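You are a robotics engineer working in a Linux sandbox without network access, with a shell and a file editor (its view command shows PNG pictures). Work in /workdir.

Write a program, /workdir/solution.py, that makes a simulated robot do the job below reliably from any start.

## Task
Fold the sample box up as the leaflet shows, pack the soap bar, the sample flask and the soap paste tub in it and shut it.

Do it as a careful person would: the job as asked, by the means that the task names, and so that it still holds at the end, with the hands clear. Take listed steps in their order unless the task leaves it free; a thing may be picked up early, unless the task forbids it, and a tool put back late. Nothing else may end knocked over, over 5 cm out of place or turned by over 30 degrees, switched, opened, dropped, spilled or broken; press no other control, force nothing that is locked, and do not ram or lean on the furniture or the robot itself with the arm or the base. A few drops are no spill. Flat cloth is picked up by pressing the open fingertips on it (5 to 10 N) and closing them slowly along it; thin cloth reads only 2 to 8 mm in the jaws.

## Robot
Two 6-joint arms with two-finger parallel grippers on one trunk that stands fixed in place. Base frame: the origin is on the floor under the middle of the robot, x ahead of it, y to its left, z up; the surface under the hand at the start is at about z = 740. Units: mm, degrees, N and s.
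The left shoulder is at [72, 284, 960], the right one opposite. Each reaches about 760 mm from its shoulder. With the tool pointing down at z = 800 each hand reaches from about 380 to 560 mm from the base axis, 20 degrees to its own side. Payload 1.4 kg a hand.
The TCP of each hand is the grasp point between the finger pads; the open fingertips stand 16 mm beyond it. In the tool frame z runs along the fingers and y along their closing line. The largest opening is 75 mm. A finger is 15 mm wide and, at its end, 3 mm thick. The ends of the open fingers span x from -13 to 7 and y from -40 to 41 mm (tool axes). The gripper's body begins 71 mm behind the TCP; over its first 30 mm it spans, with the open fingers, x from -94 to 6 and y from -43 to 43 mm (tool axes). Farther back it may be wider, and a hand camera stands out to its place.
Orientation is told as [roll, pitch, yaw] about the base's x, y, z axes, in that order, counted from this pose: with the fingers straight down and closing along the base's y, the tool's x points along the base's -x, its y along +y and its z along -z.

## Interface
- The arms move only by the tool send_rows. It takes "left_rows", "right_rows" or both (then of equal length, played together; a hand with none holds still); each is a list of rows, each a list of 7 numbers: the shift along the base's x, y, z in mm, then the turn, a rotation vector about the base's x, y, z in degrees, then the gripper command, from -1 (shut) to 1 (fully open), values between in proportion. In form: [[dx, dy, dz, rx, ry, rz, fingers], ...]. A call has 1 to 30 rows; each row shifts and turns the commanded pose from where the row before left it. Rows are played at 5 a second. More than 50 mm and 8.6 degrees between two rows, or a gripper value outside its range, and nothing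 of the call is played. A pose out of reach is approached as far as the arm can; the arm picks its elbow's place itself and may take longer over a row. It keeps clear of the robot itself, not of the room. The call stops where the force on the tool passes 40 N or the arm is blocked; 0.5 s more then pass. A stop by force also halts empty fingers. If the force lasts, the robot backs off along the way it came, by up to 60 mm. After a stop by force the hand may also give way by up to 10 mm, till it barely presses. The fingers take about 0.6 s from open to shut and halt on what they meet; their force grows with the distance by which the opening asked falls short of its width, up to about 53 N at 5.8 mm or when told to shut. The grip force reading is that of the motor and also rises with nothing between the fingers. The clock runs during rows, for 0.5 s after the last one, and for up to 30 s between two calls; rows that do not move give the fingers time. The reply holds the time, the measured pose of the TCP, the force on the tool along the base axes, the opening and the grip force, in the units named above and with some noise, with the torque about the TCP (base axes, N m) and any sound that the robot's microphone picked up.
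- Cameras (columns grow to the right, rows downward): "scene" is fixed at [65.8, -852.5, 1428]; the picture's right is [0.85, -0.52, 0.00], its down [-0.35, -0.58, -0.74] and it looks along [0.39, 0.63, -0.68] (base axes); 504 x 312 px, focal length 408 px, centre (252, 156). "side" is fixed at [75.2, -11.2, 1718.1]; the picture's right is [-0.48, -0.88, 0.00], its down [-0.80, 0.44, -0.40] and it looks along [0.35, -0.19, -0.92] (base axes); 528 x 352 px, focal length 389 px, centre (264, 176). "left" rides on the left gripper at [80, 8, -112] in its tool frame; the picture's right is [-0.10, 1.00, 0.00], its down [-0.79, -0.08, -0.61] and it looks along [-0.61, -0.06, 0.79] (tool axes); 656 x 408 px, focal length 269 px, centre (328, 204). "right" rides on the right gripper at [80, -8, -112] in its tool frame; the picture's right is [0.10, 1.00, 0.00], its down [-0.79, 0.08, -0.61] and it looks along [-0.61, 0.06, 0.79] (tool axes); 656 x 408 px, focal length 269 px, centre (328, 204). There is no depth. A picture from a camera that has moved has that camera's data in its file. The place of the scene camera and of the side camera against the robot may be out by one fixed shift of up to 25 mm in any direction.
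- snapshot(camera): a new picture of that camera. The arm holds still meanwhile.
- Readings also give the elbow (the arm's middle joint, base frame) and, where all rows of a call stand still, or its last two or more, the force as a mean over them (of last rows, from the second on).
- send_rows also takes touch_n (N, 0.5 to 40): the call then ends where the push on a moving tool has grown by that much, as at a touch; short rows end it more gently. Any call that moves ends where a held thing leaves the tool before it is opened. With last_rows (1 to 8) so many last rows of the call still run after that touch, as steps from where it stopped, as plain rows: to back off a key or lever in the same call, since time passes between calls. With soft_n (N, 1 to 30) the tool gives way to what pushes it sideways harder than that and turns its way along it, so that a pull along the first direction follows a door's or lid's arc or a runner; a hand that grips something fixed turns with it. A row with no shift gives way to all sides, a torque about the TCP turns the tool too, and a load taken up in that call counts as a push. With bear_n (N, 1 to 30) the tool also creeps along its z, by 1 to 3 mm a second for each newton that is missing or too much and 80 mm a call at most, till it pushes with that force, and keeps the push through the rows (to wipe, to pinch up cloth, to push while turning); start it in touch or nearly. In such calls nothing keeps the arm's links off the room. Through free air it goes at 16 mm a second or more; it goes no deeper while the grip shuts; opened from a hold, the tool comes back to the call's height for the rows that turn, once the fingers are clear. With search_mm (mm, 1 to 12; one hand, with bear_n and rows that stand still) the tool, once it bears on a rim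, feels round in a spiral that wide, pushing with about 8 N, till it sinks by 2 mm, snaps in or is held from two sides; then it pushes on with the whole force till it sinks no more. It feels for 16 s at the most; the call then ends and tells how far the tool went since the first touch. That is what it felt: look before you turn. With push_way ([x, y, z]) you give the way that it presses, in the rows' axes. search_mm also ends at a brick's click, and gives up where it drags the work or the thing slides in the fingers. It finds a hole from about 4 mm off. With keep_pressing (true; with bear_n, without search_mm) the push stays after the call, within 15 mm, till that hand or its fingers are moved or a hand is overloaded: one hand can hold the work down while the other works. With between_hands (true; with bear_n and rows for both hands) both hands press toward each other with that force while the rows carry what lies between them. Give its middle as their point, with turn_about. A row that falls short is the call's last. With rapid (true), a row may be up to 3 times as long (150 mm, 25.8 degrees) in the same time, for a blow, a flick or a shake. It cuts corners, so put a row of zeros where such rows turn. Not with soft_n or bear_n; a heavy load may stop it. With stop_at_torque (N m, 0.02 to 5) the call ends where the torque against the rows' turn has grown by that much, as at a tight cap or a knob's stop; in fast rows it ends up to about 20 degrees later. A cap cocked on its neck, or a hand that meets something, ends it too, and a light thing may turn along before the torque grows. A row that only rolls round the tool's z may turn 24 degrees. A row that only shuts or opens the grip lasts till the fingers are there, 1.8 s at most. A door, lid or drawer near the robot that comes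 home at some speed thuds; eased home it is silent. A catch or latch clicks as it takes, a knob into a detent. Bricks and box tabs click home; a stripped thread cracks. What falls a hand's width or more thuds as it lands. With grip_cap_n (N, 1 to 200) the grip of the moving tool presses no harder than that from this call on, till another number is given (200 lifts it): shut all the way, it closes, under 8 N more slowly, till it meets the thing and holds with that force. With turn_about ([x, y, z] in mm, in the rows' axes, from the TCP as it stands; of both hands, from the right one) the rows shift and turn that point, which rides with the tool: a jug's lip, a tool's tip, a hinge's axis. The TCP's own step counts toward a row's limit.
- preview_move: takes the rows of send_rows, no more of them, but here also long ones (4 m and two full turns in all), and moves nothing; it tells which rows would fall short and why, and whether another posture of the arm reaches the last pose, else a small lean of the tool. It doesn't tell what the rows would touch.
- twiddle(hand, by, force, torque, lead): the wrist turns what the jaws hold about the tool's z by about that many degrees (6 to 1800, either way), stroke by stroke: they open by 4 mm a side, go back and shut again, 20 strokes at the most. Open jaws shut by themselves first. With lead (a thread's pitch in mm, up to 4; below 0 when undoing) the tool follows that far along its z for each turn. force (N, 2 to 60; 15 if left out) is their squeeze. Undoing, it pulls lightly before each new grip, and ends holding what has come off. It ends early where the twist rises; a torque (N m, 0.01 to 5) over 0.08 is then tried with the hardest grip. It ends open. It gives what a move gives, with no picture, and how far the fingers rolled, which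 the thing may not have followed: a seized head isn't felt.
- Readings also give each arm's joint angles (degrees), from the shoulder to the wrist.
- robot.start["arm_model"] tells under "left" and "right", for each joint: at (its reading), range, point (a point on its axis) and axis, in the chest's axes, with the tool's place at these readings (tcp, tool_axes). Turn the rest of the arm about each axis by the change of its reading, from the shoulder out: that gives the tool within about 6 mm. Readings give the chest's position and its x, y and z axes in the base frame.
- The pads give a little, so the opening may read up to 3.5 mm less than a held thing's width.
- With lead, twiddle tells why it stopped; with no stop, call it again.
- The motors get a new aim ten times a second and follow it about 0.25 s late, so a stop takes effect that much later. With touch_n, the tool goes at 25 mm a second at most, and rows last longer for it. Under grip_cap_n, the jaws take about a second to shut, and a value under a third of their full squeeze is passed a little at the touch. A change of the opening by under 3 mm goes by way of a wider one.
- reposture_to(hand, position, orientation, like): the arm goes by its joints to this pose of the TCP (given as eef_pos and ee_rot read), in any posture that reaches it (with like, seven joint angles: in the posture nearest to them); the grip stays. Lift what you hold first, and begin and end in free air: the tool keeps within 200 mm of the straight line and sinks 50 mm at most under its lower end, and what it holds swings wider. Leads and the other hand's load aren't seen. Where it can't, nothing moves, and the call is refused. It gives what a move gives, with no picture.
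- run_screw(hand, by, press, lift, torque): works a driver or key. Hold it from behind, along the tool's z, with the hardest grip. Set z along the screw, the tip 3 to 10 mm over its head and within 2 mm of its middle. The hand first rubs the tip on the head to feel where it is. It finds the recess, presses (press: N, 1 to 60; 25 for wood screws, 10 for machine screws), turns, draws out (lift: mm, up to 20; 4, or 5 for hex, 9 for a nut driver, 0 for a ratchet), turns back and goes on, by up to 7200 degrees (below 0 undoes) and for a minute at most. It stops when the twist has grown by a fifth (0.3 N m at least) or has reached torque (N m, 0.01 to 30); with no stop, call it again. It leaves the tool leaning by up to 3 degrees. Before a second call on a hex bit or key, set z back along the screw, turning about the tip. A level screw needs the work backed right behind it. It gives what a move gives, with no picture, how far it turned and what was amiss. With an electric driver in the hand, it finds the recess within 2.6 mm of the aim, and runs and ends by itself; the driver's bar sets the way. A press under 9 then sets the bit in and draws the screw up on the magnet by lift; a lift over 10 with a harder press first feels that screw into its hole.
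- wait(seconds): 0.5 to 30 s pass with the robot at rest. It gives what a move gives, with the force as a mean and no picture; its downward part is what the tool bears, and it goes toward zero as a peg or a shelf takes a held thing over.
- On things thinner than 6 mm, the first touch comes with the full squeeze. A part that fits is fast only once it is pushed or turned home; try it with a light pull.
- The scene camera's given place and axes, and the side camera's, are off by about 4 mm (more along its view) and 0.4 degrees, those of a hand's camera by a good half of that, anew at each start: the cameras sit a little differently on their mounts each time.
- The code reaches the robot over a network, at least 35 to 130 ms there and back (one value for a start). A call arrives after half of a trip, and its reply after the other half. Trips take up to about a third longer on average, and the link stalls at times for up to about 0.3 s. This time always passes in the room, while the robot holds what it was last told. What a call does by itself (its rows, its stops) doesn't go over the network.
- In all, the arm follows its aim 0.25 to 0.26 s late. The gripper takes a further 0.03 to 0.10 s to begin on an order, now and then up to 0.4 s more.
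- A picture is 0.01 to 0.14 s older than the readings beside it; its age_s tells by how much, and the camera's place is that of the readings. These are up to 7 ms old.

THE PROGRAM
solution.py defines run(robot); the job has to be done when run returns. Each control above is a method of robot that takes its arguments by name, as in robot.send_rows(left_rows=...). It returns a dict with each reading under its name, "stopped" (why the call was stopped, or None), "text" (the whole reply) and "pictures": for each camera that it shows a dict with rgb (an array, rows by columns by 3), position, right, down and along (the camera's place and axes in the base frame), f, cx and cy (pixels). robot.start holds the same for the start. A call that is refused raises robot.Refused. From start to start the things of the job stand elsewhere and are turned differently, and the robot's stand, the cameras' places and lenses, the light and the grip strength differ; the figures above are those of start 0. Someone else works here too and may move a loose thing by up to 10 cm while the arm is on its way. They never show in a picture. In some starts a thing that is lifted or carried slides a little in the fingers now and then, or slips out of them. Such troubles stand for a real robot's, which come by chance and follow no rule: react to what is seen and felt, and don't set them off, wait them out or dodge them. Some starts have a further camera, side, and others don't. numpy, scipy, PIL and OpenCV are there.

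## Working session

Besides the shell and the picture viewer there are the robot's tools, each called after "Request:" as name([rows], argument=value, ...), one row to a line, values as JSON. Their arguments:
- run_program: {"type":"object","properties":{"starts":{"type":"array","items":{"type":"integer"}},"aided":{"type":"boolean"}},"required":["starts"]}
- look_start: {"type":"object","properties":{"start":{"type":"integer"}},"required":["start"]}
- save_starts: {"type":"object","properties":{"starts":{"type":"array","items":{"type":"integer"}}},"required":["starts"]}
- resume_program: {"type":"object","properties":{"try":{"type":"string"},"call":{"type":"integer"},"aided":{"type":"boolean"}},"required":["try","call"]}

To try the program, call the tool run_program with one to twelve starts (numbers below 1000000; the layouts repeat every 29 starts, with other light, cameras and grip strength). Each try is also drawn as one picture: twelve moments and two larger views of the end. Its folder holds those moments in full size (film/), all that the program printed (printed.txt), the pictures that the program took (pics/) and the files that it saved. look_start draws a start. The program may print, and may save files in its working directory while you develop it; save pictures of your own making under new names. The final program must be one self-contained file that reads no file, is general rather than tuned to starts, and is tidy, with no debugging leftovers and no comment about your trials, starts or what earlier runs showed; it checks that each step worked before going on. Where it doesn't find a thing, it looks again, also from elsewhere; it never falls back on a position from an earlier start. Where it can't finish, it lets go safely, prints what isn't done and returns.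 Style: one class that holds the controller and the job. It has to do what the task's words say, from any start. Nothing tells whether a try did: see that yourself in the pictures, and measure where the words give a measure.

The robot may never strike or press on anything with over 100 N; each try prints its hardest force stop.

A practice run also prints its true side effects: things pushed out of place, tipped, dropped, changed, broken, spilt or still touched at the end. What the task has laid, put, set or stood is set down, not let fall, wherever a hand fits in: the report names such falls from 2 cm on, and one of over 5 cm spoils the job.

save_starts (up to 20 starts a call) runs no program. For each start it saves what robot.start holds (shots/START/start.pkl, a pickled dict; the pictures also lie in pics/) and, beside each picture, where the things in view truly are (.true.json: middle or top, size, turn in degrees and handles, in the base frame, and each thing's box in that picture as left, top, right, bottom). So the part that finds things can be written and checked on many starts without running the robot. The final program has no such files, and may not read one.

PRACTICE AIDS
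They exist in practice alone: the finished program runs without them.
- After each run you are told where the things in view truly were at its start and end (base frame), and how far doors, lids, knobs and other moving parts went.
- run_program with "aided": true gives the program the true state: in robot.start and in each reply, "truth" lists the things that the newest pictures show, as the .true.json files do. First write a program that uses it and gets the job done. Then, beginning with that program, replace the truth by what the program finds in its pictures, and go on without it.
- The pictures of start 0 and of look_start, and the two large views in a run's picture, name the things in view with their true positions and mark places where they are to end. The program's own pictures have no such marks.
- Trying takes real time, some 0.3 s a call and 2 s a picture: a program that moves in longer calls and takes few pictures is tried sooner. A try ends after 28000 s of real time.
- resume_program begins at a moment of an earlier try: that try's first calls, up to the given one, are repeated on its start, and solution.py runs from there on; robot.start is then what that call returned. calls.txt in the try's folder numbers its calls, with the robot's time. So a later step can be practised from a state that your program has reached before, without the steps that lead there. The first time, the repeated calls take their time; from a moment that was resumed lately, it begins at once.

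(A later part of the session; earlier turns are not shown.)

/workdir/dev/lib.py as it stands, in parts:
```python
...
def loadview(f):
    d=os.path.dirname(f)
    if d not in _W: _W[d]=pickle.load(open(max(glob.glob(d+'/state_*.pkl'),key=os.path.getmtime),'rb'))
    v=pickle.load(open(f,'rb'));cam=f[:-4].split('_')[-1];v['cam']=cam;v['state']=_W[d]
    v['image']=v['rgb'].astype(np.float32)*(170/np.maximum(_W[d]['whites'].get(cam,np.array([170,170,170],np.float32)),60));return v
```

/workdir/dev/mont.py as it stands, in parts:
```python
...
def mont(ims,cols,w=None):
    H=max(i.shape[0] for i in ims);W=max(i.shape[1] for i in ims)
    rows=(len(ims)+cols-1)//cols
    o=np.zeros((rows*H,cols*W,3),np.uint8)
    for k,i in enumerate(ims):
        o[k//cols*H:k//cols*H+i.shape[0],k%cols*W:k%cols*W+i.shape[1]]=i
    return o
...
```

```bash
cd /workdir; cat src/45_front.py src/47_pack.py src/48_lid.py src/60_job.py src/90_run.py
```

```text
    @staticmethod
    def raise_key(angle, short=0):
        """A key with a fingertip under the inner wall, pushing the front wall up to an angle."""
        edge = carry(turn(EX, angle) @ shift(0, 49.1, 0) @ turn(EX, np.interp(angle, (0, 10), (30, 40))), (0, 52.6, -4.5))
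        tip = edge - carry(turn(EX, max(72, angle + 40)), 16 * EY) + short * EY
        tip[2] = max(tip[2], 3)
        push = carry(turn(EX, max(55, angle + 15)), np.interp(angle, (-1, 12, 40), (0, 4.5, 3.4)) * EZ)
        width = np.interp(angle, (25, 75), (0, 58))
        return shift(*tip) @ turn(EX, -np.interp(angle, (5, 40), (27, 35))) @ shift(0, width / 2, 0), width, push

    @staticmethod
    def roll_key(angle):
        """A key with the inner fingertip rolling the inner wall over while the other comes to back the front wall."""
        tilt, width, inward, down = (np.interp(angle, (40, 55, 75, 100, 130), values) for values in (
            (35, 35, 35, 30, 18), (58, 58, 56, 48, 36), (3.5, 3.5, 3, 3, 2), (1, 5, 7, 9, 11)))
        tip = carry(shift(0, 0, 49.1) @ turn(EX, angle), (0, 2.5, 36)) + 1.5 * EY
        return shift(*tip) @ turn(EX, -tilt) @ shift(0, width / 2, 0), width, (0, -inward, -down)

    @staticmethod
    def hook_key(angle):
        """A key with the outer fingertip pushing the front wall up to an angle, and the inner one above the hooked inner wall."""
        tip = carry(turn(EX, angle), (0, np.interp(angle, (30, 80), (46, 32)), -2))
        return shift(*tip) @ turn(EX, -35) @ shift(0, 35, 0), 70, carry(turn(EX, max(60, angle)), 2.5 * EZ)

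    def roll_stroke(self):
        """Jaws near one end of the front wall, with the gripper's body over the other end, where it comes down at last."""
        keys = [(shift(0, 0, 25) @ self.raise_key(-1, 18)[0], 0, FREE), self.raise_key(-1, 18), self.raise_key(15), self.raise_key(60),
                self.roll_key(50), self.roll_key(95), (shift(0, -3.4, 15), 26, -10 * EZ), (shift(0, -3.4, 8), 12, -15 * EZ)]
        place, pitch, flip = grid((-45, -65), range(-20, 11, 10), (0, 180))
        pitches = np.where(np.arange(len(keys)) < len(keys) - 1, pitch[:, None], 20)
        grips = (turn(EZ, flip) @ shift(place, 0, 1))[:, None] @ turn(EY, pitches) @ DOWN
        return make_stroke([self.crease("front wall")], [0], (grips, (pitch / 30) ** 2 + (place / 100) ** 2), keys, FRONT + SIDES)

    def roll_front(self, way):
        """Pushes the front wall up, rolls the inner wall over the ears and pinches both together."""
        hook = self.angles["wall top"] + self.angles["inner wall"]
        if hook < 70:
            start = self.raise_key(-1, 18)[0]
            self.approach(way, shift(0, 0, 25) @ start, 0)
            self.go(way, start, speed=40)
            self.settle(way.hand, 2)
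            self.go(way, self.raise_key(-1)[0], speed=25)
            self.follow(way, [self.raise_key(angle) for angle in range(0, 90, 2)])
        else:
            start = shift(0, 15, 0) @ self.hook_key(max(self.angles["front wall"], 8))[0]
            self.approach(way, shift(0, 0, 35) @ start, 70)
            self.go(way, start, speed=40)
            self.follow(way, [self.hook_key(angle) for angle in np.linspace(max(self.angles["front wall"], 8), 86, 20)])
        for chunk in np.array_split(np.arange(40 if hook < 70 else 85, 131, 3), 3):
            self.follow(way, [self.roll_key(angle) for angle in chunk])
        keys = [(shift(0, y, 20) @ turn(EX, tilt), 0, -10 * EZ) for y, tilt in np.linspace((-11, -15), (-3.4, 0), 5)]
        self.follow(way, keys, grip_cap_n=30)
        self.grip(way.hand, 0)
        self.grip(way.hand, 0, grip_cap_n=200)
        if not 6.5 < self.reading[way.hand + "_width"] < 12:
            raise InterruptedError("the inner wall did not come down")
        self.angles.update(dict.fromkeys(FRONT[:3], 90))

    def lock_front(self, way):
        """Bears on the rolled wall with the gripper's body, and squeezes it till its tabs click into the floor."""
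        key = shift(0, self.reached(way)[1, 3], 8) @ way.last_grip @ inverse(way.grip)
        self.grip(way.hand, 13)
        self.go(way, key, speed=25)
        for force in (14, 23, 25, 27, 27, 27):
            self.go(way, key, push=-force * EZ, at=RAIL)
            self.locked = self.clicks > 1
            self.grip(way.hand, 0)
            self.grip(way.hand, 13)
            if self.locked:
                break
        self.go(way)
        self.grip(way.hand, 30)
        self.go(way, shift(0, -3, 70))

    # ---- packing

    def sample_ways(self, name, grips, first, second):
        """Ways to hold a sample at one of the second places with a grip that also serves at one of the first."""
        keys = [(shift(0, 0, height), SAMPLES[name][0][1] + 12, FREE) for height in (35, 0)]
        ways = []
        for hand in HANDS:
            firsts = self.ways_for(hand, make_stroke(*first, grips, keys, (name,)), self.box)[:24]
            if firsts:
                shared = np.array([way.grip for way in firsts]), np.array([way.cost for way in firsts])
                ways += self.ways_for(hand, make_stroke(*second, shared, keys, (name,)), self.box)
        return sorted(ways, key=lambda way: way.cost)

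    def lying(self, name):
        """Where a sample's underside is, in the box."""
        return inverse(self.box) @ self.items[name] @ shift(0, 0, -SAMPLES[name][0][2] / 2)

    def is_inside(self, name):
        return name in self.items and np.all(np.abs(self.lying(name)[:2, 3]) < (88, 80))

    def is_packed(self, name):
        """Whether a sample lies in the box, clear of where the wings and the flap come down."""
        if not self.is_inside(name):
            return False
        (length, width, _), pose = SAMPLES[name][0], self.lying(name)
        reach = np.abs(pose[:2, :2]) @ (length / 2, width / 2) if length > width else width / 2
        return np.all(np.abs(pose[:2, 3] - (0, 7)) + reach < (79, 71))

    def free_places(self, name, route=()):
        """Places on the mat where a sample can be put down clear of all else, and of the box on a route."""
        x, y, yaw = grid(range(-385, 0, 45), range(-480, 441, 45), range(0, 360, 45))
        places = self.table @ shift(x, y, 0) @ turn(EZ, yaw)
        blocks = BODY + self.room + [block for box in (self.box, *route) for block in self.loose_blocks(box, (name,), -9)]
        blocks.append((self.box, (-90, -80, 0), (90, 80, 50)))
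        places = places[(clearance((carry(places, [(-25, 0, 0), (25, 0, 0)]), 28), blocks) > 18) & (places[:, 0, 3] > 220)]
        return inverse(self.box) @ places, np.linalg.norm((places - self.items[name])[:, :3, 3], axis=1) / 400

    def slots(self, name):
        """A sample's places in the box; those that another sample takes up cost most."""
        (length, width, height), across, along = SAMPLES[name]
        x, yaw = grid(across, range(0, 360, 180 if length > width else 30))
        places = shift(x, along, CARD) @ turn(EZ, yaw)
        ends = carry(self.box @ places, [(end * (length - width) / 2, 0, height / 2) for end in (-1, 0, 1)])
        return places, np.clip(-clearance((ends, width / 2), self.room + self.loose_blocks(self.box, (*PANELS, name))), 0, None)

    def plan_transfer(self, name, route):
        """The way to put a sample out of a route's way, or else into the box, if need be by way of a better place on the mat."""
        size, here, slots = SAMPLES[name][0], ([self.lying(name)], [0]), self.slots(name)
        if route:
            return next(iter(self.sample_ways(name, sample_grips(size, True), here, self.free_places(name, route))), None)
        ways = self.sample_ways(name, sample_grips(size, False), here, slots)
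        if not ways or ways[0].cost > 3.5:
            stops = self.sample_ways(name, sample_grips(size, False), slots, self.free_places(name))
            stops = list({way.base.tobytes(): way for way in stops[::-1] if not ways or way.cost < ways[0].cost - 1}.values())
            if stops:
                stops = [way.base for way in stops], [way.cost for way in stops]
                ways = self.sample_ways(name, sample_grips(size, True), here, stops) or ways
        return ways[0] if ways else None

    def transfer(self, name, put):
        """Takes a sample to where a way puts it."""
        hand, (length, width, height) = put.hand, SAMPLES[name][0]
        pick = SimpleNamespace(hand=hand, base=self.lying(name), grip=put.grip)

        def held():
            return self.reading[hand + "_width"] > 15

        self.come_to(pick, shift(0, 0, 35), width + 20)
        before = pick.base
        if not self.track_sample(name, self.look(hand)) or np.linalg.norm(gap(before, self.lying(name))) > 15:
            raise InterruptedError("it is not where it was")
        pick.base = self.lying(name)
        self.go(pick, shift(0, 0, 25))
        self.settle(hand, 2)
        self.go(pick, np.eye(4), speed=30)
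        self.settle(hand, 3, 1)
        self.grip(hand, 0, grip_cap_n=40)
        del self.items[name]
        self.arms[hand].load = carry(inverse(put.grip), [(end * (length - width) / 2, 0, height) for end in (-1, 1)])
        if held() and self.go(pick, shift(0, 0, 20)):
            self.travel(hand, self.joints(hand, self.place_of(put, shift(0, 0, 65 if put.base[2, 3] > 1 else 20))))
        if held():
            self.settle(hand, 2)
            self.go(put, shift(0, 0, 10), speed=40)
        if held():
            self.settle(hand, 2)
            self.go(put, np.eye(4), push=-4 * EZ, speed=12)
        self.arms[hand].load = np.zeros((0, 3))
        self.items[name] = self.tip(hand) @ inverse(put.grip) @ shift(0, 0, height / 2)
        self.go(put)
        self.grip(hand, self.reading[hand + "_width"] + 11, grip_cap_n=200)
        self.move(hand, shift(0, 0, 55) @ self.aim(hand))

    def open_key(self, angle):
        return self.crease("back wall") @ turn(EX, angle - self.angles["back wall"]) @ inverse(self.crease("back wall"))

    def open_stroke(self, angle):
        keys = [(shift(0, 0, 30), 30, FREE)] + [(self.open_key(part), 30, FREE) for part in np.linspace(0, angle, 3)]
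        keys.append((self.open_key(angle / 2) @ shift(0, 0, 40), 30, FREE))
        grips = [np.concatenate(part) for part in zip(*(self.pinch_grips(name, (-15, 15)) for name in WINGS))]
        return make_stroke([np.eye(4)], [0], grips, keys, LID)

    def raise_lid(self, way, angle):
        self.approach(way, shift(0, 0, 30), 30)
        self.go(way, np.eye(4), speed=40)
        self.grip(way.hand, 0, grip_cap_n=30)
        self.check_card(way.hand)
        self.go(way, *(self.open_key(part) for part in np.linspace(0, angle, 7)), push=1.5 * EZ)
        self.note(self.robot.wait(seconds=10))
        self.go(way, *(self.open_key(part) for part in np.linspace(angle, angle / 2, 4)))
        self.grip(way.hand, 30, grip_cap_n=200)
        self.go(way, self.open_key(angle / 2) @ shift(0, 0, 40))
        self.angles["back wall"] = 26

    @staticmethod
    def lid_key(angle):
        """A key with the shut fingers behind the lid, which stands at an angle to the table."""
        wall = min(angle, 90)
        lid = turn(EX, wall) @ shift(0, 49, 0) @ turn(EX, angle - wall)
        tip = carry(lid, (0, 153, -3.5)) - carry(turn(EX, max(70, angle)), np.interp(angle, (90, 140, 157), (40, 60, 75)) * EY)
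        push = carry(turn(EX, np.interp(angle, (20, 60, 100, 160), (70, 70, 100, 170))), np.interp(angle, (60, 135), (1.5, 2.2)) * EZ)
        return shift(*tip) @ turn(EX, -35), 0, push

    @staticmethod
    def tuck_key(lid, flap, force=0):
        """A key with one fingertip on the flap and the other on the lid."""
        edge = shift(0, 0, 49) @ turn(EX, lid) @ shift(0, 152.9, 0)
        front = carry(edge @ turn(EX, flap), (0, 27, -CARD / 2))
        along, below = carry(inverse(edge), front)[1:] + (0, CARD / 2)
        tilt = lid - 180 + np.degrees(np.arcsin(below / FORK))
        return shift(*front) @ turn(EX, tilt) @ shift(0, FORK / 2, 0), FORK, (0, force, -1.5)

    def shut_stroke(self):
        lean, yaw = grid(range(-30, 31, 15), range(0, 181, 30))
        grips = turn(EY, lean) @ turn(EZ, yaw) @ DOWN, (lean / 30) ** 2
        keys = [(shift(0, 30, 10) @ self.lid_key(22)[0], 0, FREE)] + [self.lid_key(angle) for angle in (22, 55, 90, 130, 157)]
        keys += [(shift(0, 30, 80) @ turn(EX, -25), 0, FREE), (shift(0, 8, 2) @ turn(EX, -25), 0, -HOLD * EZ)]
        return make_stroke([self.crease("back wall")], [0], grips, keys, LID + ("left back ear", "right back ear"))

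    def tuck_stroke(self):
        keys = [(shift(0, 0, 45) @ ON_SOAP, 0, FREE), (ON_SOAP, 0, -14 * EZ), (shift(0, -10, 25) @ self.tuck_key(157, 60)[0], FORK, FREE),
                self.tuck_key(157, 60), self.tuck_key(168, 104, 6), (shift(0, -146 + FORK / 2, 52), FORK, -8 * EZ),
                (shift(0, -146 + FORK / 2, 85), FORK, FREE)]
        return make_stroke([self.crease("back wall")], [0], jaw_grips(), keys, LID + FRONT + tuple(SAMPLES), 2)

    def shut_lid(self, way, flap):
        fork = way.hold
        self.approach(fork, shift(0, 0, 45) @ ON_SOAP, 0)
        self.press(fork, ON_SOAP, 14)
        self.come_to(way, shift(0, 30, 10) @ self.lid_key(22)[0], 0)
        self.go(way, self.lid_key(22)[0])
        self.follow(way, [self.lid_key(angle) for angle in np.arange(22, 127, 2)])
        self.go(fork)
        self.go(fork, shift(0, -30, 45) @ ON_SOAP)
        self.angles.update({"back wall": 90, "lid": 36})
        self.travel(fork.hand, REST)
        self.follow(way, [self.lid_key(angle) for angle in np.arange(127, 158)])
        self.settle(way.hand, 2.5)
        first = self.tuck_key(157, self.angles["lid flap"])[0]
        self.angles["lid"] = 67
        self.come_to(fork, shift(0, -10, 25) @ first, FORK)
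        self.go(fork, shift(0, 0, 12) @ first)
        self.settle(fork.hand, 2)
        self.go(fork, first, push=-1.5 * EZ, speed=20)
        stand = shift(0, 2.5, -CARD / 2) @ turn(EX, -25)
        stand = shift(0, -tip_corner(stand @ way.grip, -EY)[1] + 2.5, -tip_corner(stand @ way.grip, -EZ)[2] - CARD / 2) @ stand
        self.go(way, shift(0, 15, 15) @ self.lid_key(157)[0], shift(0, 15, 80) @ stand, shift(0, 6, 20) @ stand)
        self.press(way, stand, HOLD)
        back = np.clip(tip_corner(self.reached(way) @ way.grip, -EY)[1] - CARD / 2, 0, 6)
        fork.base = fork.base @ shift(0, back, 0)
        force = 4
        self.follow(fork, [self.tuck_key(*part) for part in np.linspace((157, self.angles["lid flap"], 0), (160, flap, force), 15)])
        for _ in range(5):
            miss = self.tuck_key(160, flap)[0][1, 3] - self.reached(fork)[1, 3]
            if miss < 1.5:
                break
            force += min(0.2 * miss + 0.2, 1.2)
            self.follow(fork, [self.tuck_key(160, flap, force)])
        self.follow(fork, [self.tuck_key(lid, flap, force) for lid in np.arange(160, 168.6, 0.5)])
        self.go(fork, shift(0, -158 + FORK / 2, 57), push=-2 * EZ, speed=15)
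        for force in range(2, 14):
            self.go(fork, shift(0, -152 + FORK / 2, 52), push=-force * EZ, speed=15)
            if carry(self.reached(fork), FORK / 2 * EY)[2] < 49.5:
                break
        self.note(self.robot.wait(seconds=20))
        self.angles.update({"back wall": 88, "lid": 92, "lid flap": 88})
        self.go(fork)
        self.go(fork, shift(0, -152 + FORK / 2, 85), speed=30)
        self.go(way)
        self.go(way, shift(0, 25, 70) @ stand)

    # ---- the job

    def better_place(self, stroke, hold, limit, least):
        """A route to where a stroke costs under a limit, or else the least, with that cost."""
        best = None
        for count, route in enumerate(self.box_routes()):
            way = self.plan(stroke, route[-1], hold, least)
            if way and self.carry_way(route[-1], []):
                least, best = way.cost, route
            if best and least < limit + count / 200:
                break
        return best, least

    def prepare(self, stroke, hold=None, limit=2.5):
        """The way to do a stroke, after the box has been slid to where that goes well."""
        way = self.plan(stroke, self.box, hold)
        for _ in range(3):
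            if way and way.cost < limit + 0.7 or not self.can_slide():
                break
            route, least = self.better_place(stroke, hold, limit, way.cost - 0.7 if way else 99)
            if not route:
                break
            self.clear_way(route)
            self.slide_box(route)
            way, limit = self.plan(stroke, self.box, hold), max(limit, least)
        if not way:
            raise InterruptedError("no arm can get at it")
        return way

    def clear_way(self, route):
        """Puts aside the samples that the box would meet on a route."""
        points = carry(np.array(route), self.card_points()).reshape(-1, 3)
        for name in list(self.items):
            if not self.is_inside(name) and block_distance(points, sample_block(name, self.items[name])).min() < 4:
                self.pack(name, route)
                self.withdraw()

    def can_slide(self):
        return max(self.angles[name] for name in SIDES) > 40

    def fold_panel(self, name):
        angle = 102 if name == "lid flap" else 140
        while angle > 90 and not self.can_slide() and not self.plan(self.lift_stroke(name, angle - 90), self.box):
            angle -= 10
        way = self.prepare(self.lift_stroke(name, angle - 90))
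        if self.angles[name] < 15:
            self.lift(name, way)
        else:
            self.straddle(name, way)
        self.pinch_up(name, way, angle)

    def fold_wing(self, name):
        self.overbent[name] = self.overbent.get(name, 148) + 5
        self.flatten(name, self.prepare(self.lift_stroke(name, 50)), self.overbent[name])

    def fold_ear(self, name):
        start = max(self.angles[name], 0)
        for end in (150, 125, 105, 85, 65):
            way = self.plan(self.ear_stroke(name, start, end), self.box)
            if way and way.cost < 3.5 and (end == 150 or rest_angle(end) > start + 20):
                return self.twist_ear(name, way, start, end)
        end = 150 if start > 20 else 85
        self.twist_ear(name, self.prepare(self.ear_stroke(name, start, end)), start, end)

    def crease_front(self):
        way = self.prepare(self.lift_stroke("inner wall", 0, 40), limit=1.8)
        self.lift("inner wall", way)
        self.go(way, lift_pose(0, 56, 40), width=60)

    def fold_front(self):
        way = self.prepare(self.roll_stroke(), floor_hold(), 4.5)
        self.hold_down(way.hold)
        self.roll_front(way)
        self.lock_front(way)

    def fold_back(self):
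        stroke = self.open_stroke(65)
        way = self.prepare(stroke, floor_hold(), 3.5)
        self.hold_down(way.hold)
        self.raise_lid(way, 65)

    def pack(self, name, route=()):
        self.find_sample(name)
        for margin in (10, 2, -8):
            self.room = furniture(self.table, margin)
            way = self.plan_transfer(name, route)
            if way:
                return self.transfer(name, way)
        raise InterruptedError("no arm can get at it")

    def shut_box(self):
        self.shut_lid(self.prepare(self.shut_stroke(), self.tuck_stroke(), 4), 104)

    def open_steps(self):
        """The steps that are not yet done, in their order, each as its words, its method and its arguments."""
        angles = self.angles
        steps = [(f"fold the {name} up", angles[name] < 76, self.fold_panel, name) for name in SIDES]
        steps += [(f"fold the {name} in", angles[name] < 80, self.fold_ear, name) for name in EARS]
        steps += [("crease the inner wall", not self.locked and angles["wall top"] + angles["inner wall"] < 14, self.crease_front),
                  ("roll the front wall over", not self.locked, self.fold_front)]
        for name in WINGS:
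            steps += [(f"fold the {name} up", angles[name] < 72, self.fold_panel, name),
                      (f"fold the {name} in", angles[name] < 87 or name not in self.overbent, self.fold_wing, name)]
        steps += [("fold the lid flap in", angles["lid flap"] < 42, self.fold_panel, "lid flap"),
                  ("fold the back wall up", angles["back wall"] < 18, self.fold_back)]
        steps += [(f"pack the {name}", not self.is_packed(name), self.pack, name) for name in SAMPLES]
        steps.append(("shut the lid", angles["back wall"] + angles["lid"] < 172, self.shut_box))
        steps = [(words, *action) for words, needed, *action in steps if needed]
        if angles["left side"] < 15 > angles["right side"]:
            ways = [self.plan(self.lift_stroke(name, 50), self.box) or self.plan(self.lift_stroke(name, 0), self.box) for name in SIDES]
            if ways[1] and (not ways[0] or ways[1].cost < ways[0].cost):
                steps[:2] = steps[1::-1]
        return steps

    def withdraw(self):
        """Lets go and takes both hands away."""
        for hand, arm in self.arms.items():
            if arm.push.any():
                self.move(hand)
            if self.reading[hand + "_width"] > arm.width + 1.5:
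                self.grip(hand, self.reading[hand + "_width"] + 14, grip_cap_n=200)
        for hand in sorted(HANDS, key=lambda hand: -self.aim(hand)[2, 3]):
            height = self.aim(hand)[2, 3] - TABLE
            if height < 30:
                self.move(hand, self.aim(hand) @ shift(0, 0, height - 40))
            self.travel(hand, REST)
        self.room = furniture(self.table, 10)

    def work(self):
        self.survey()
        self.observe()
        tries = {}
        while steps := self.open_steps():
            words, method, *arguments = steps[0]
            tries[words] = tries.get(words, 0) + 1
            if tries[words] > 6:
                print("Not done:", "; ".join(step[0] for step in steps))
                return
            self.attempt(words, method, arguments)
        print("The box is folded, packed and shut.")

    def attempt(self, words, method, arguments):
        try:
            method(*arguments)
        except (InterruptedError, self.robot.Refused) as trouble:
            print(f"Could not {words}: {trouble}")
        self.withdraw()
        self.observe()



def run(robot):
    BoxPacker(robot).work()
```

```bash
cd /workdir; cat dev/devtail.py dev/all.py dev/lib.py dev/build.py dev/flow.py dev/sum.py dev/sub.py
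```

```text
import pickle, time, os, sys
DRY=globals().get('DRY');MODE='truth'
np.set_printoptions(precision=1, suppress=True, linewidth=200)
SH={'inner wall':'iw','wall top':'wt','front wall':'fw','back wall':'bw','lid':'lid','lid flap':'flap','left side':'Ls','right side':'Rs','left front ear':'Lfe','right front ear':'Rfe','left back ear':'Lbe','right back ear':'Rbe','left lid wing':'Lw','right lid wing':'Rw'}
class Link:
    def __init__(s, robot, owner): s.r=robot; s.o=owner; s.start=robot.start; s.Refused=robot.Refused
    def __getattr__(s, name):
        def call(**k):
            try: r=getattr(s.r,name)(**k)
            except s.Refused as e: s.o.p('!! refused',name,str(e)[:150]);raise
            s.o.calls+=1
            if 'truth' in r:
                s.o.seen=r['truth']
                for t in r['truth']: s.o.T[t['name'].replace('sample box ','')]=t
            if r.get('stopped') or 'out of reach' in r['text']: s.o.p(s.o.calls,'stop',(r['stopped'] or '')[8:200],*[l[:150] for l in r['text'].split('\n') if 'reach' in l],*['w%.1f g%.0f'%(r[h+'_width'],r[h+'_gripper_force']) for h in HANDS],s.o.truth())
            return r
        return call
class Dev(BoxPacker):
    def __init__(s, robot, state=None):
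        s.calls=0; s.T={}; s.seen=robot.start.get('truth',[])
        for t in s.seen: s.T[t['name'].replace('sample box ','')]=t
        if state: s.__dict__.update(pickle.loads(state)); s.robot=Link(robot,s)
        else: super().__init__(Link(robot,s))
        s.log=open('log.txt','w')
        for a in s.arms.values(): a.__dict__.setdefault('load',np.zeros((0,3)));a.push=np.r_[a.push,0,0][:6]
    def p(s,*a): print(*a,file=s.log,flush=True)
    def mark(s,name):
        pickle.dump({k:v for k,v in s.__dict__.items() if k not in('robot','log','fit')},open(f'state_{name}.pkl','wb'))
        s.p('MARK',name,'call',s.calls)
    def truth(s):
        o=[]
        for t in s.seen:
            n=t['name'].replace('sample box ','')
            if n in SH and (abs(t['now'])>0.5 or (SH[n]+'=')[:3] in getattr(s,'told',{})): o.append('%s=%.0f'%(SH[n],t['now']+1e-3))
            if t['name']=='sample box': o.append('box(%d %d %d y%d t%d)'%(*t['centre'],t['yaw'],t['tilt']))
        new=[x for x in sorted(o) if s.__dict__.setdefault('told',{}).get(x[:3])!=x];s.told.update({x[:3]:x for x in new})
        return ' '.join(new)
    def true_place(s):
        b=s.T['sample box'];return np.array([*b['centre'][:2],b['yaw']])
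    def play(s,tracks,**k):
        for h,t in tracks.items():
            m=min(leeway(q) for q,*_ in t)
            if m<2: s.p('!! leeway',h,round(m),min((q for q,*_ in t),key=leeway))
            assert m>-5
        q0={h:s.read_joints(h) for h in tracks}
        try: return super().play(tracks,**k)
        finally:
            with open('moves.pk','ab') as f:
                for h in tracks: a=s.arms[h];pickle.dump((h,sys._getframe(1).f_code.co_name,q0[h],s.read_joints(h),joints_for(h,a.sent@shift(0,0,TIP)),a.way,a.push,a.aim-s.true_joints(h),len(tracks[h])),f)
            r=s.reading;B=inverse(s.box) if s.box is not None else np.eye(4)
            extra=[l for l in r['text'].split('\n') if not l.startswith(('left_','right_','chest','clock','left joints','right joints')) and 'mean' not in l and 'stops so far' not in l]
            s.p(s.calls,r['clock'],*['%s aim%s e%s F%s w%.1f g%.0f'%(h[0].upper(),(B@s.aim(h))[:3,3].round().astype(int),gap(B@s.aim(h),B@s.tip(h))[:3],(B[:3,:3]@r[h+'_ft_force']).round().astype(int),r[h+'_width'],r[h+'_gripper_force']) for h in tracks],*extra,s.truth())
    def look(s,camera):
        v=super().look(camera)
        pickle.dump(dict({k:x for k,x in v.items() if k!='image'},T=s.T,seen=s.seen,box=s.box,arms=s.arms,reading={k:x for k,x in s.reading.items() if k!='pictures'}),open('v%03d_%s.pkl'%(s.calls,camera),'wb'))
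        s.p(s.calls,'look',camera,s.truth())
        return v
    def find_mount(s,*a):
        if not DRY: super().find_mount(*a)
    def fit_blank(s,view,guess,reach):
        if DRY: return guess,0,0
        t=time.process_time();o=super().fit_blank(view,guess,reach);s.p('  fit_blank seen',o[2],gap(guess,o[0]),'%.1fs'%(time.process_time()-t));return o
    def calibrate(s):
        super().calibrate();s.p('  calib',s.places[s.place],'rms %.2f'%s.fit.fun.std(),*[s.arms[h].error[:6] for h in HANDS])
    def track_box(s,view):
        if DRY: return True
        if MODE=='truth': retruth(s);trueangles(s);trueroom(s);return True
        return super().track_box(view)
    def track_sample(s,name,view):
        if DRY: return True
        if MODE=='truth': trueroom(s);return True
        return super().track_sample(name,view)
    def prepare(s,*a,**k):
        t=time.process_time();w=super().prepare(*a,**k);show(s,w);return w
    def slide_box(s,t):
        s.p('=to',gap(np.eye(4),inverse(s.table)@t[-1])[[0,1,5]].round());super().slide_box(t)
    def check_card(s,h):
        if not DRY: super().check_card(h)
    def attempt(s,words,method,arguments):
        s.n=getattr(s,'n',0)+1;s.p('== STEP',s.n,words);t=time.process_time()
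        def m(*a):
            try: method(*a)
            except InterruptedError as e: s.p('!! failed',e);raise
        super().attempt(words,m,arguments);s.mark(str(s.n));s.p('cpu %.0f'%(time.process_time()-t))
        s.tr=getattr(s,'tr',[])+[words]
        if s.n>=globals().get('LAST',99) or s.tr.count(words)>=globals().get('MAXTRY',3)+('ear' in words) or time.time()>BUILT+globals().get('MINUTES',45)*60: raise SystemExit
def retruth(c):
    if not hasattr(c,'off'): c.off=c.box@inverse(on_table(*c.true_place()))
    c.box=c.off@on_table(*c.true_place())

def trueroom(c):
    for n in ('soap bar','sample flask','soap paste tub'):
        if n in c.T:
            t=c.T[n];c.items[n]=getattr(c,'off',np.eye(4))@shift(*t['centre'])@turn(EZ,t['yaw'])
def show(c,w):
    for x in (w,getattr(w,'hold',None)):
        if x: R=(x.base@x.grip);c.p('  way',x.hand,'cost %.2f'%x.cost,'base',x.base[:3,3],'z',R[:3,2],'x',R[:3,0])
def setroom(c,tb):
    P=c.table=on_table(*tb)
    c.room=furniture(P,10)
def trueangles(c):
    for n in PANELS:
        if n in c.T: c.angles[n]=c.T[n]['now']
def run(robot):
    if time.time()>BUILT+900 and not STATE: return print('late')
    c=Dev(robot,STATE)
    if STATE: c.survey=lambda:None
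    t=time.time()
    try: c.work()
    except SystemExit: pass
    finally: c.p('END began %.0f real %.0f cpu %.0f'%(t-BUILT,time.time()-t,time.process_time()))
import sys,pickle,glob,time,os;sys.path.insert(0,'/workdir/dev')
exec(compile(''.join(open(f).read() for f in sorted(glob.glob('/workdir/src/[0-8]*.py'))),'src','exec'))
open('/workdir/src','r') if 0 else None
from mont import mont
np.set_printoptions(precision=1, suppress=True, linewidth=200)
TR=pickle.load(open('/workdir/dev/true.pkl','rb'))
def startviews(k):
    st=pickle.load(open(f'/workdir/shots/{k}/start.pkl','rb'))
    return st,{n:dict(v,image=v['rgb'].astype(np.float32),pose=frame(np.c_[v["right"],v["down"],v["along"]],v["position"])) for n,v in st['pictures'].items()}
exec(open('/workdir/dev/devtail.py').read())
TB=pickle.load(open('/workdir/dev/tables.pkl','rb'))
def offline(k):
    st=pickle.load(open(f'/workdir/shots/{k}/start.pkl','rb'))
    c=BoxPacker(SimpleNamespace(start=st));c.T=dict(TR[k][3]);c.T.pop('box folding leaflet',0);trueroom(c);setroom(c,TB[k]);c.box=on_table(*TR[k][:3])
    for a in c.arms.values(): a.aim=REST
    return c
def loadstate(d,m):
    c=BoxPacker.__new__(BoxPacker);c.__dict__.update(pickle.load(open(f'/workdir/runs/{d}/state_{m}.pkl','rb')));return c
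_W={}
def loadview(f):
    d=os.path.dirname(f)
    if d not in _W: _W[d]=pickle.load(open(max(glob.glob(d+'/state_*.pkl'),key=os.path.getmtime),'rb'))
    v=pickle.load(open(f,'rb'));cam=f[:-4].split('_')[-1];v['cam']=cam;v['state']=_W[d]
    v['image']=v['rgb'].astype(np.float32)*(170/np.maximum(_W[d]['whites'].get(cam,np.array([170,170,170],np.float32)),60));return v
import sys,glob,base64,zlib,pickle
src=''.join(open(f).read() for f in sorted(glob.glob('/workdir/src/[0-8]*.py')))
if len(sys.argv)>1:
    src+=open('/workdir/dev/devtail.py').read()
    st=None;src+='\nBUILT=%d\n'%__import__('time').time()
    if len(sys.argv)>2:
        d=pickle.load(open(f'/workdir/runs/{sys.argv[2]}/state_{sys.argv[3]}.pkl','rb'));d['reading'].pop('pictures',None)
        print('resume call',d['calls']);st=base64.b64encode(zlib.compress(pickle.dumps(d)))
    src+='\nimport base64,zlib\nSTATE=%s\n'%('zlib.decompress(base64.b64decode(%r))'%st if st else None)
    src+=open(f'/workdir/dev/{sys.argv[1]}.py').read()
else: src+=open('/workdir/src/90_run.py').read()
open('/workdir/solution.py','w').write(src)
compile(src,'solution.py','exec')
# offline planning of the whole flow: python3 dev/flow.py k k k
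import os;os.environ["OMP_NUM_THREADS"]=os.environ["OPENBLAS_NUM_THREADS"]="1"
exec(open('/workdir/dev/lib.py').read())
from multiprocessing import Pool
class Fake(BoxPacker):
    def play(s,tracks,**k):
        for h,t in tracks.items():
            m=min(leeway(q) for q,*_ in t)
            if m<0: s.out.append('LEE%d(%s)'%(m,[f.f_code.co_name for f in (sys._getframe(i) for i in (2,3,4)) if f.f_code.co_name not in('go','move')][0]))
            a=s.arms[h];a.aim,a.width,a.push=t[-1];s.reading[h+'_width']=a.width+(12 if 'lift' in sys._getframe(2).f_code.co_name else 40 if len(a.load) or k.get('grip_cap_n')==40 else 0) if 'lift' not in sys._getframe(3).f_code.co_name else s.reading[h+'_width']
        return True
    def true_joints(s,h): return s.arms[h].aim
    def note(s,r): pass
    def look(s,c): pass
    def survey(s): pass
    def observe(s): pass
    def find_sample(s,n): pass
    def track_box(s,*v): return True
    def track_sample(s,*v): return True
    def check_card(s,h): pass
    def prepare(s,*a,**k):
        w=super().prepare(*a,**k);s.out.append('%s%.1f'%(w.hand[0],w.cost));return w
    def transfer(s,n,w): s.out.append('%s%.1f'%(w.hand[0],w.cost));super().transfer(n,w)
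    def slide_box(s,t):
        s.out.append('>(%d,%d,%d)'%tuple(gap(np.eye(4),inverse(s.table)@t[-1])[[0,1,5]].round()));super().slide_box(t)
    def attempt(s,words,method,arguments):
        s.out.append('| '+(SH.get(arguments[0],arguments[0][-3:]) if arguments else method.__name__))
        try: method(*arguments)
        except InterruptedError as e: s.out.append('FAIL '+str(e));raise
        s.withdraw()
def f(k):
    c=offline(k);c.__class__=Fake;c.out=[];c.clicks=2;c.robot.wait=lambda **k:0;t=time.time()
    try: c.work()
    except InterruptedError: pickle.dump((c.box,c.angles,c.items),open(f'/workdir/tmp/fail{k}.pkl','wb'))
    return '%d (%d) %.0fs '%(k,TB[k][2],time.time()-t)+' '.join(c.out)
if __name__=='__main__':
  with Pool(2) as p:
    for l in p.imap(f,[int(a) for a in sys.argv[1:]] or range(29)): print(l,flush=True)
import sys,glob,re
for d in sorted(glob.glob(f'/workdir/runs/{sys.argv[1]}*')):
    o=[]
    for l in open(d+'/log.txt'):
        if l.startswith('== STEP'):
            w=l.split()[2:];o.append('|'+w[0]+' '+''.join(x[0] for x in w[1:] if x not in('the','fold')))
        elif l.startswith('  way'): o.append(l.split()[1][0]+l.split()[3][:-1])
        elif l.startswith('=to'): o.append('>')
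        elif l.startswith('!!'): o.append('!!'+l[3:].replace('failed ','').replace('the ','')[:14].strip())
        elif 'click' in l: o.append('click')
    print(d.split('_')[-1],' '.join(o))
def sub(f,a,b):
    f='/workdir/'+(f if '/' in f else __import__('glob').glob('src/'+f+'*',root_dir='/workdir')[0])
    s=open(f).read();assert s.count(a)==1,(f,s.count(a),a);open(f,'w').write(s.replace(a,b))
def cut(f,a,b,new):
    f=f if '/' in f else __import__('glob').glob('/workdir/src/'+f+'*')[0];s=open(f).read();i=s.index(a);j=s.index(b,i) if b else len(s);open(f,'w').write(s[:i]+new+s[j:])
```

```bash
cd /workdir; cat dev/mont.py; ls runs/084_start0 | head -100 | tr '\n' ' '; python3 dev/sum.py 084; python3 - <<'E'
exec(open('dev/lib.py').read())
v=loadview(sorted(glob.glob('runs/084_start0/v*'))[-1])
print(v.keys()); 
for t in v['seen']: print(t)
E
```

```text
import pickle,numpy as np,cv2,sys
def mont(ims,cols,w=None):
    H=max(i.shape[0] for i in ims);W=max(i.shape[1] for i in ims)
    rows=(len(ims)+cols-1)//cols
    o=np.zeros((rows*H,cols*W,3),np.uint8)
    for k,i in enumerate(ims):
        o[k//cols*H:k//cols*H+i.shape[0],k%cols*W:k%cols*W+i.shape[1]]=i
    return o
if __name__=='__main__':
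    ims=[]
    for s in range(29):
        d=pickle.load(open(f'shots/{s}/start.pkl','rb'))
        im=d['pictures']['scene']['rgb'][:,:,::-1].copy()
        cv2.putText(im,str(s),(5,20),0,0.7,(0,255,255),2)
        ims.append(im)
        print(s,list(d['pictures']),[ (v['rgb'].shape[:2],round(v['f'])) for v in d['pictures'].values()],d['pictures']['scene']['position'],d['left_eef_pos'],d['right_eef_pos'],d['chest position'])
    cv2.imwrite('tmp/m0.png',mont(ims[:12],3));cv2.imwrite('tmp/m1.png',mont(ims[12:24],3))
calls.txt film film.png log.txt moves.pk pics printed.txt solution.py state_1.pkl state_10.pkl state_11.pkl state_12.pkl state_13.pkl state_14.pkl state_15.pkl state_16.pkl state_17.pkl state_18.pkl state_2.pkl state_3.pkl state_4.pkl state_5.pkl state_6.pkl state_7.pkl state_8.pkl state_9.pkl v001_scene.pkl v004_scene.pkl v006_left.pkl v009_left.pkl v011_left.pkl v014_left.pkl v016_left.pkl v018_left.pkl v021_right.pkl v023_right.pkl v026_right.pkl v029_right.pkl v032_right.pkl v034_right.pkl v036_scene.pkl v038_right.pkl v041_right.pkl v056_scene.pkl v058_right.pkl v061_right.pkl v081_scene.pkl v083_right.pkl v086_right.pkl v095_scene.pkl v097_right.pkl v100_left.pkl v121_scene.pkl v123_right.pkl v126_right.pkl v142_scene.pkl v144_right.pkl v147_right.pkl v163_scene.pkl v165_right.pkl v168_right.pkl v182_scene.pkl v184_right.pkl v187_right.pkl v203_scene.pkl v205_right.pkl v208_right.pkl v223_scene.pkl v225_right.pkl v228_right.pkl v242_scene.pkl v244_right.pkl v247_left.pkl v253_right.pkl v282_scene.pkl v284_right.pkl v287_left.pkl v308_scene.pkl v310_right.pkl v313_right.pkl v322_scene.pkl v324_right.pkl v327_left.pkl v348_scene.pkl v350_right.pkl v353_left.pkl v373_scene.pkl v375_right.pkl v378_left.pkl v391_scene.pkl v393_right.pkl v396_left.pkl v417_scene.pkl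 v419_right.pkl v422_right.pkl v431_scene.pkl v433_right.pkl v436_left.pkl v443_right.pkl v455_scene.pkl start0 |1 rsu r2.1 !!card slipped o |2 rsu r2.2 |3 lsu > l2.2 |4 lfei |5 rfei |6 lbei |7 rbei |8 cwt r1.4 !!card slipped o |9 cwt r1.4 |10 rfwo r3.0 l0.8 click |11 llwu l2.5 |12 llwi > l1.3 |13 rlwu l0.7 |14 rlwi l0.7 |15 lfi l1.0 |16 bwu > r3.8 l0.9 |17 bwu > r4.4 l3.5 |18 bwu r3.5 l3.1
start1 |1 lsu l0.9 |2 rsu l1.0 |3 lfei |4 rfei |5 rfei |6 lbei > l1.1 |7 lbei !!arm was stoppe |8 lbei !!arm was stoppe |9 lbei !!arm was stoppe
start11 |1 rsu l0.0 |2 lsu l0.3 |3 lfei |4 rfei |5 rfei |6 lbei |7 lbei |8 rbei |9 rbei |10 cwt > r1.6 !!card slipped o |11 cwt r1.7 !!card slipped o |12 rfwo > l4.8 r1.0 click !!leeway left -5 !!leeway left -4 |13 llwu > r2.0 |14 llwi r1.7 |15 rlwu > r1.6 |16 rlwi r1.2 |17 lfi > l1.7 !!arm was stoppe |18 lfi l1.7 !!arm was stoppe |19 lfi l1.7 !!arm was stoppe
start13 |1 rsu l0.3 |2 lsu > l0.8 |3 lfei |4 rfei |5 rfei |6 lbei |7 lbei |8 rbei |9 rbei |10 cwt r1.5 |11 rfwo > r3.6 l3.0 click !!leeway right 0 !!leeway right 1 |12 llwu > l3.0 |13 llwi > l1.7 |14 rlwu l0.2 !!card slipped o |15 rlwu l0.2 !!card slipped o |16 rlwu l0.2 !!card slipped o
start17 |1 rsu l1.6 |2 lsu > l2.6 |3 lfei |4 rfei |5 rfei |6 lbei |7 rbei |8 cwt l0.7 !!card slipped o |9 cwt l0.7 |10 cwt l0.6 !!card slipped o
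start2 |1 rsu l1.1 |2 lsu > l1.1 |3 lfei |4 lfei |5 rfei |6 rfei |7 lbei > l1.7 |8 lbei |9 lbei > r1.1 |10 rbei |11 rfei |12 rbei |13 cwt > l1.9 |14 cwt l1.9 |15 cwt l1.8 !!card slipped o
start23 |1 rsu l0.3 |2 lsu > l2.7 |3 lfei |4 lfei |5 rfei |6 rfei |7 lbei > l1.0 |8 lbei |9 lbei > r0.9 |10 rbei |11 rbei |12 cwt !!no arm can get |13 cwt !!no arm can get |14 cwt !!no arm can get
start3 |1 rsu l1.6 !!card slipped o |2 lsu l2.4 |3 rsu l1.6 |4 lfei |5 rfei > l1.6 |6 rfei |7 lbei |8 rbei |9 cwt l1.1 !!card slipped o |10 cwt l0.7 |11 rfwo > r2.7 l1.2 |12 lsu > > l2.8 |13 rsu l1.9
dict_keys(['position', 'right', 'down', 'along', 'f', 'cx', 'cy', 'age_s', 'rgb', 'pose', 'T', 'seen', 'box', 'arms', 'reading', 'cam', 'state', 'image'])
{'name': 'sample box', 'centre': [331.0, -283.0, 741.0], 'size': [183.0, 163.0, 3.0], 'yaw': -6.0, 'tilt': 0, 'foot_top_z': [740.0, 743.0]}
{'name': 'soap bar', 'centre': [595.0, -374.0, 751.0], 'size': [78.0, 50.0, 22.0], 'yaw': 70.0, 'tilt': 0, 'foot_top_z': [740.0, 762.0]}
{'name': 'sample box inside', 'top': [331.0, -281.0, 743.0], 'size': [156.0, 126.0], 'yaw': -6.0}
{'name': 'sample flask', 'centre': [267.0, -493.0, 750.0], 'size': [100.0, 42.0, 21.0], 'yaw': -70.0, 'tilt': 0, 'foot_top_z': [740.0, 761.0]}
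{'name': 'soap paste tub', 'centre': [512.0, -540.0, 750.0], 'size': [55.0, 55.0, 21.0], 'yaw': 143.0, 'tilt': 0, 'foot_top_z': [740.0, 761.0]}
{'name': 'sample box left back ear', 'centre': [275.0, -197.0, 766.0], 'handles': [[296.0, -198.0, 757.0]], 'moves': 'turns', 'axis': [0.01, 0.0, -1.0], 'pivot': [247.0, -196.0, 767.0], 'now': 87.5, 'shut_open': [90.0, 0.0]}
{'name': 'sample box right back ear', 'centre': [403.0, -209.0, 766.0], 'handles': [[382.0, -205.0, 763.0]], 'moves': 'turns', 'axis': [0.02, 0.0, 1.0], 'pivot': [430.0, -214.0, 767.0], 'now': 85.5, 'shut_open': [90.0, 0.0]}
{'name': 'sample box back wall', 'centre': [341.0, -177.0, 747.0], 'moves': 'turns', 'axis': [1.0, -0.1, 0.0], 'pivot': [339.0, -201.0, 741.0], 'now': 12.6, 'shut_open': [90.0, 0.0]}
{'name': 'sample box lid', 'centre': [350.0, -90.0, 794.0], 'moves': 'turns', 'axis': [1.0, -0.1, 0.0], 'pivot': [344.0, -154.0, 752.0], 'now': 20.6, 'shut_open': [90.0, 0.0]}
{'name': 'sample box left lid wing', 'centre': [264.0, -89.0, 812.0], 'handles': [[265.0, -88.0, 830.0]], 'moves': 'turns', 'axis': [0.08, 0.83, 0.55], 'pivot': [263.0, -81.0, 794.0], 'now': 93.8, 'shut_open': [90.0, 0.0]}
{'name': 'sample box right lid wing', 'centre': [435.0, -106.0, 812.0], 'handles': [[435.0, -104.0, 830.0]], 'moves': 'turns', 'axis': [-0.08, -0.83, -0.55], 'pivot': [436.0, -98.0, 794.0], 'now': 91.0, 'shut_open': [90.0, 0.0]}
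{'name': 'sample box left side', 'centre': [240.0, -274.0, 766.0], 'moves': 'turns', 'axis': [0.1, 1.0, 0.0], 'pivot': [240.0, -274.0, 741.0], 'now': 89.4, 'shut_open': [90.0, 0.0]}
{'name': 'sample box right side', 'centre': [422.0, -292.0, 766.0], 'moves': 'turns', 'axis': [-0.1, -1.0, 0.0], 'pivot': [422.0, -292.0, 741.0], 'now': 89.1, 'shut_open': [90.0, 0.0]}
{'name': 'sample box wall top', 'centre': [323.0, -361.0, 791.0], 'moves': 'turns', 'axis': [-1.0, 0.1, 0.0], 'pivot': [323.0, -364.0, 790.0], 'now': 87.9, 'shut_open': [90.0, 0.0]}
{'name': 'sample box lid flap', 'centre': [356.0, -28.0, 856.0], 'handles': [[356.0, -28.0, 869.0]], 'moves': 'turns', 'axis': [1.0, -0.1, 0.0], 'pivot': [356.0, -26.0, 836.0], 'now': 60.2, 'shut_open': [90.0, 0.0]}
{'name': 'sample box inner wall', 'centre': [324.0, -357.0, 767.0], 'handles': [[324.0, -357.0, 751.0]], 'moves': 'turns', 'axis': [-1.0, 0.1, 0.0], 'pivot': [324.0, -358.0, 791.0], 'now': 91.2, 'shut_open': [90.0, 0.0]}
```

```bash
cd /workdir; python3 - <<'E'
exec(open('dev/lib.py').read())
ims=[]
for n in ('v081_scene','v083_right','v203_scene','v205_right','v282_scene','v284_right','v391_scene','v393_right','v431_scene'):
    v=loadview(f'runs/084_start0/{n}.pkl');ims.append(v['rgb'][:,:,::-1])
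cv2.imwrite('tmp/a.png',mont(ims,3))
E
```

```text
(no output)
```

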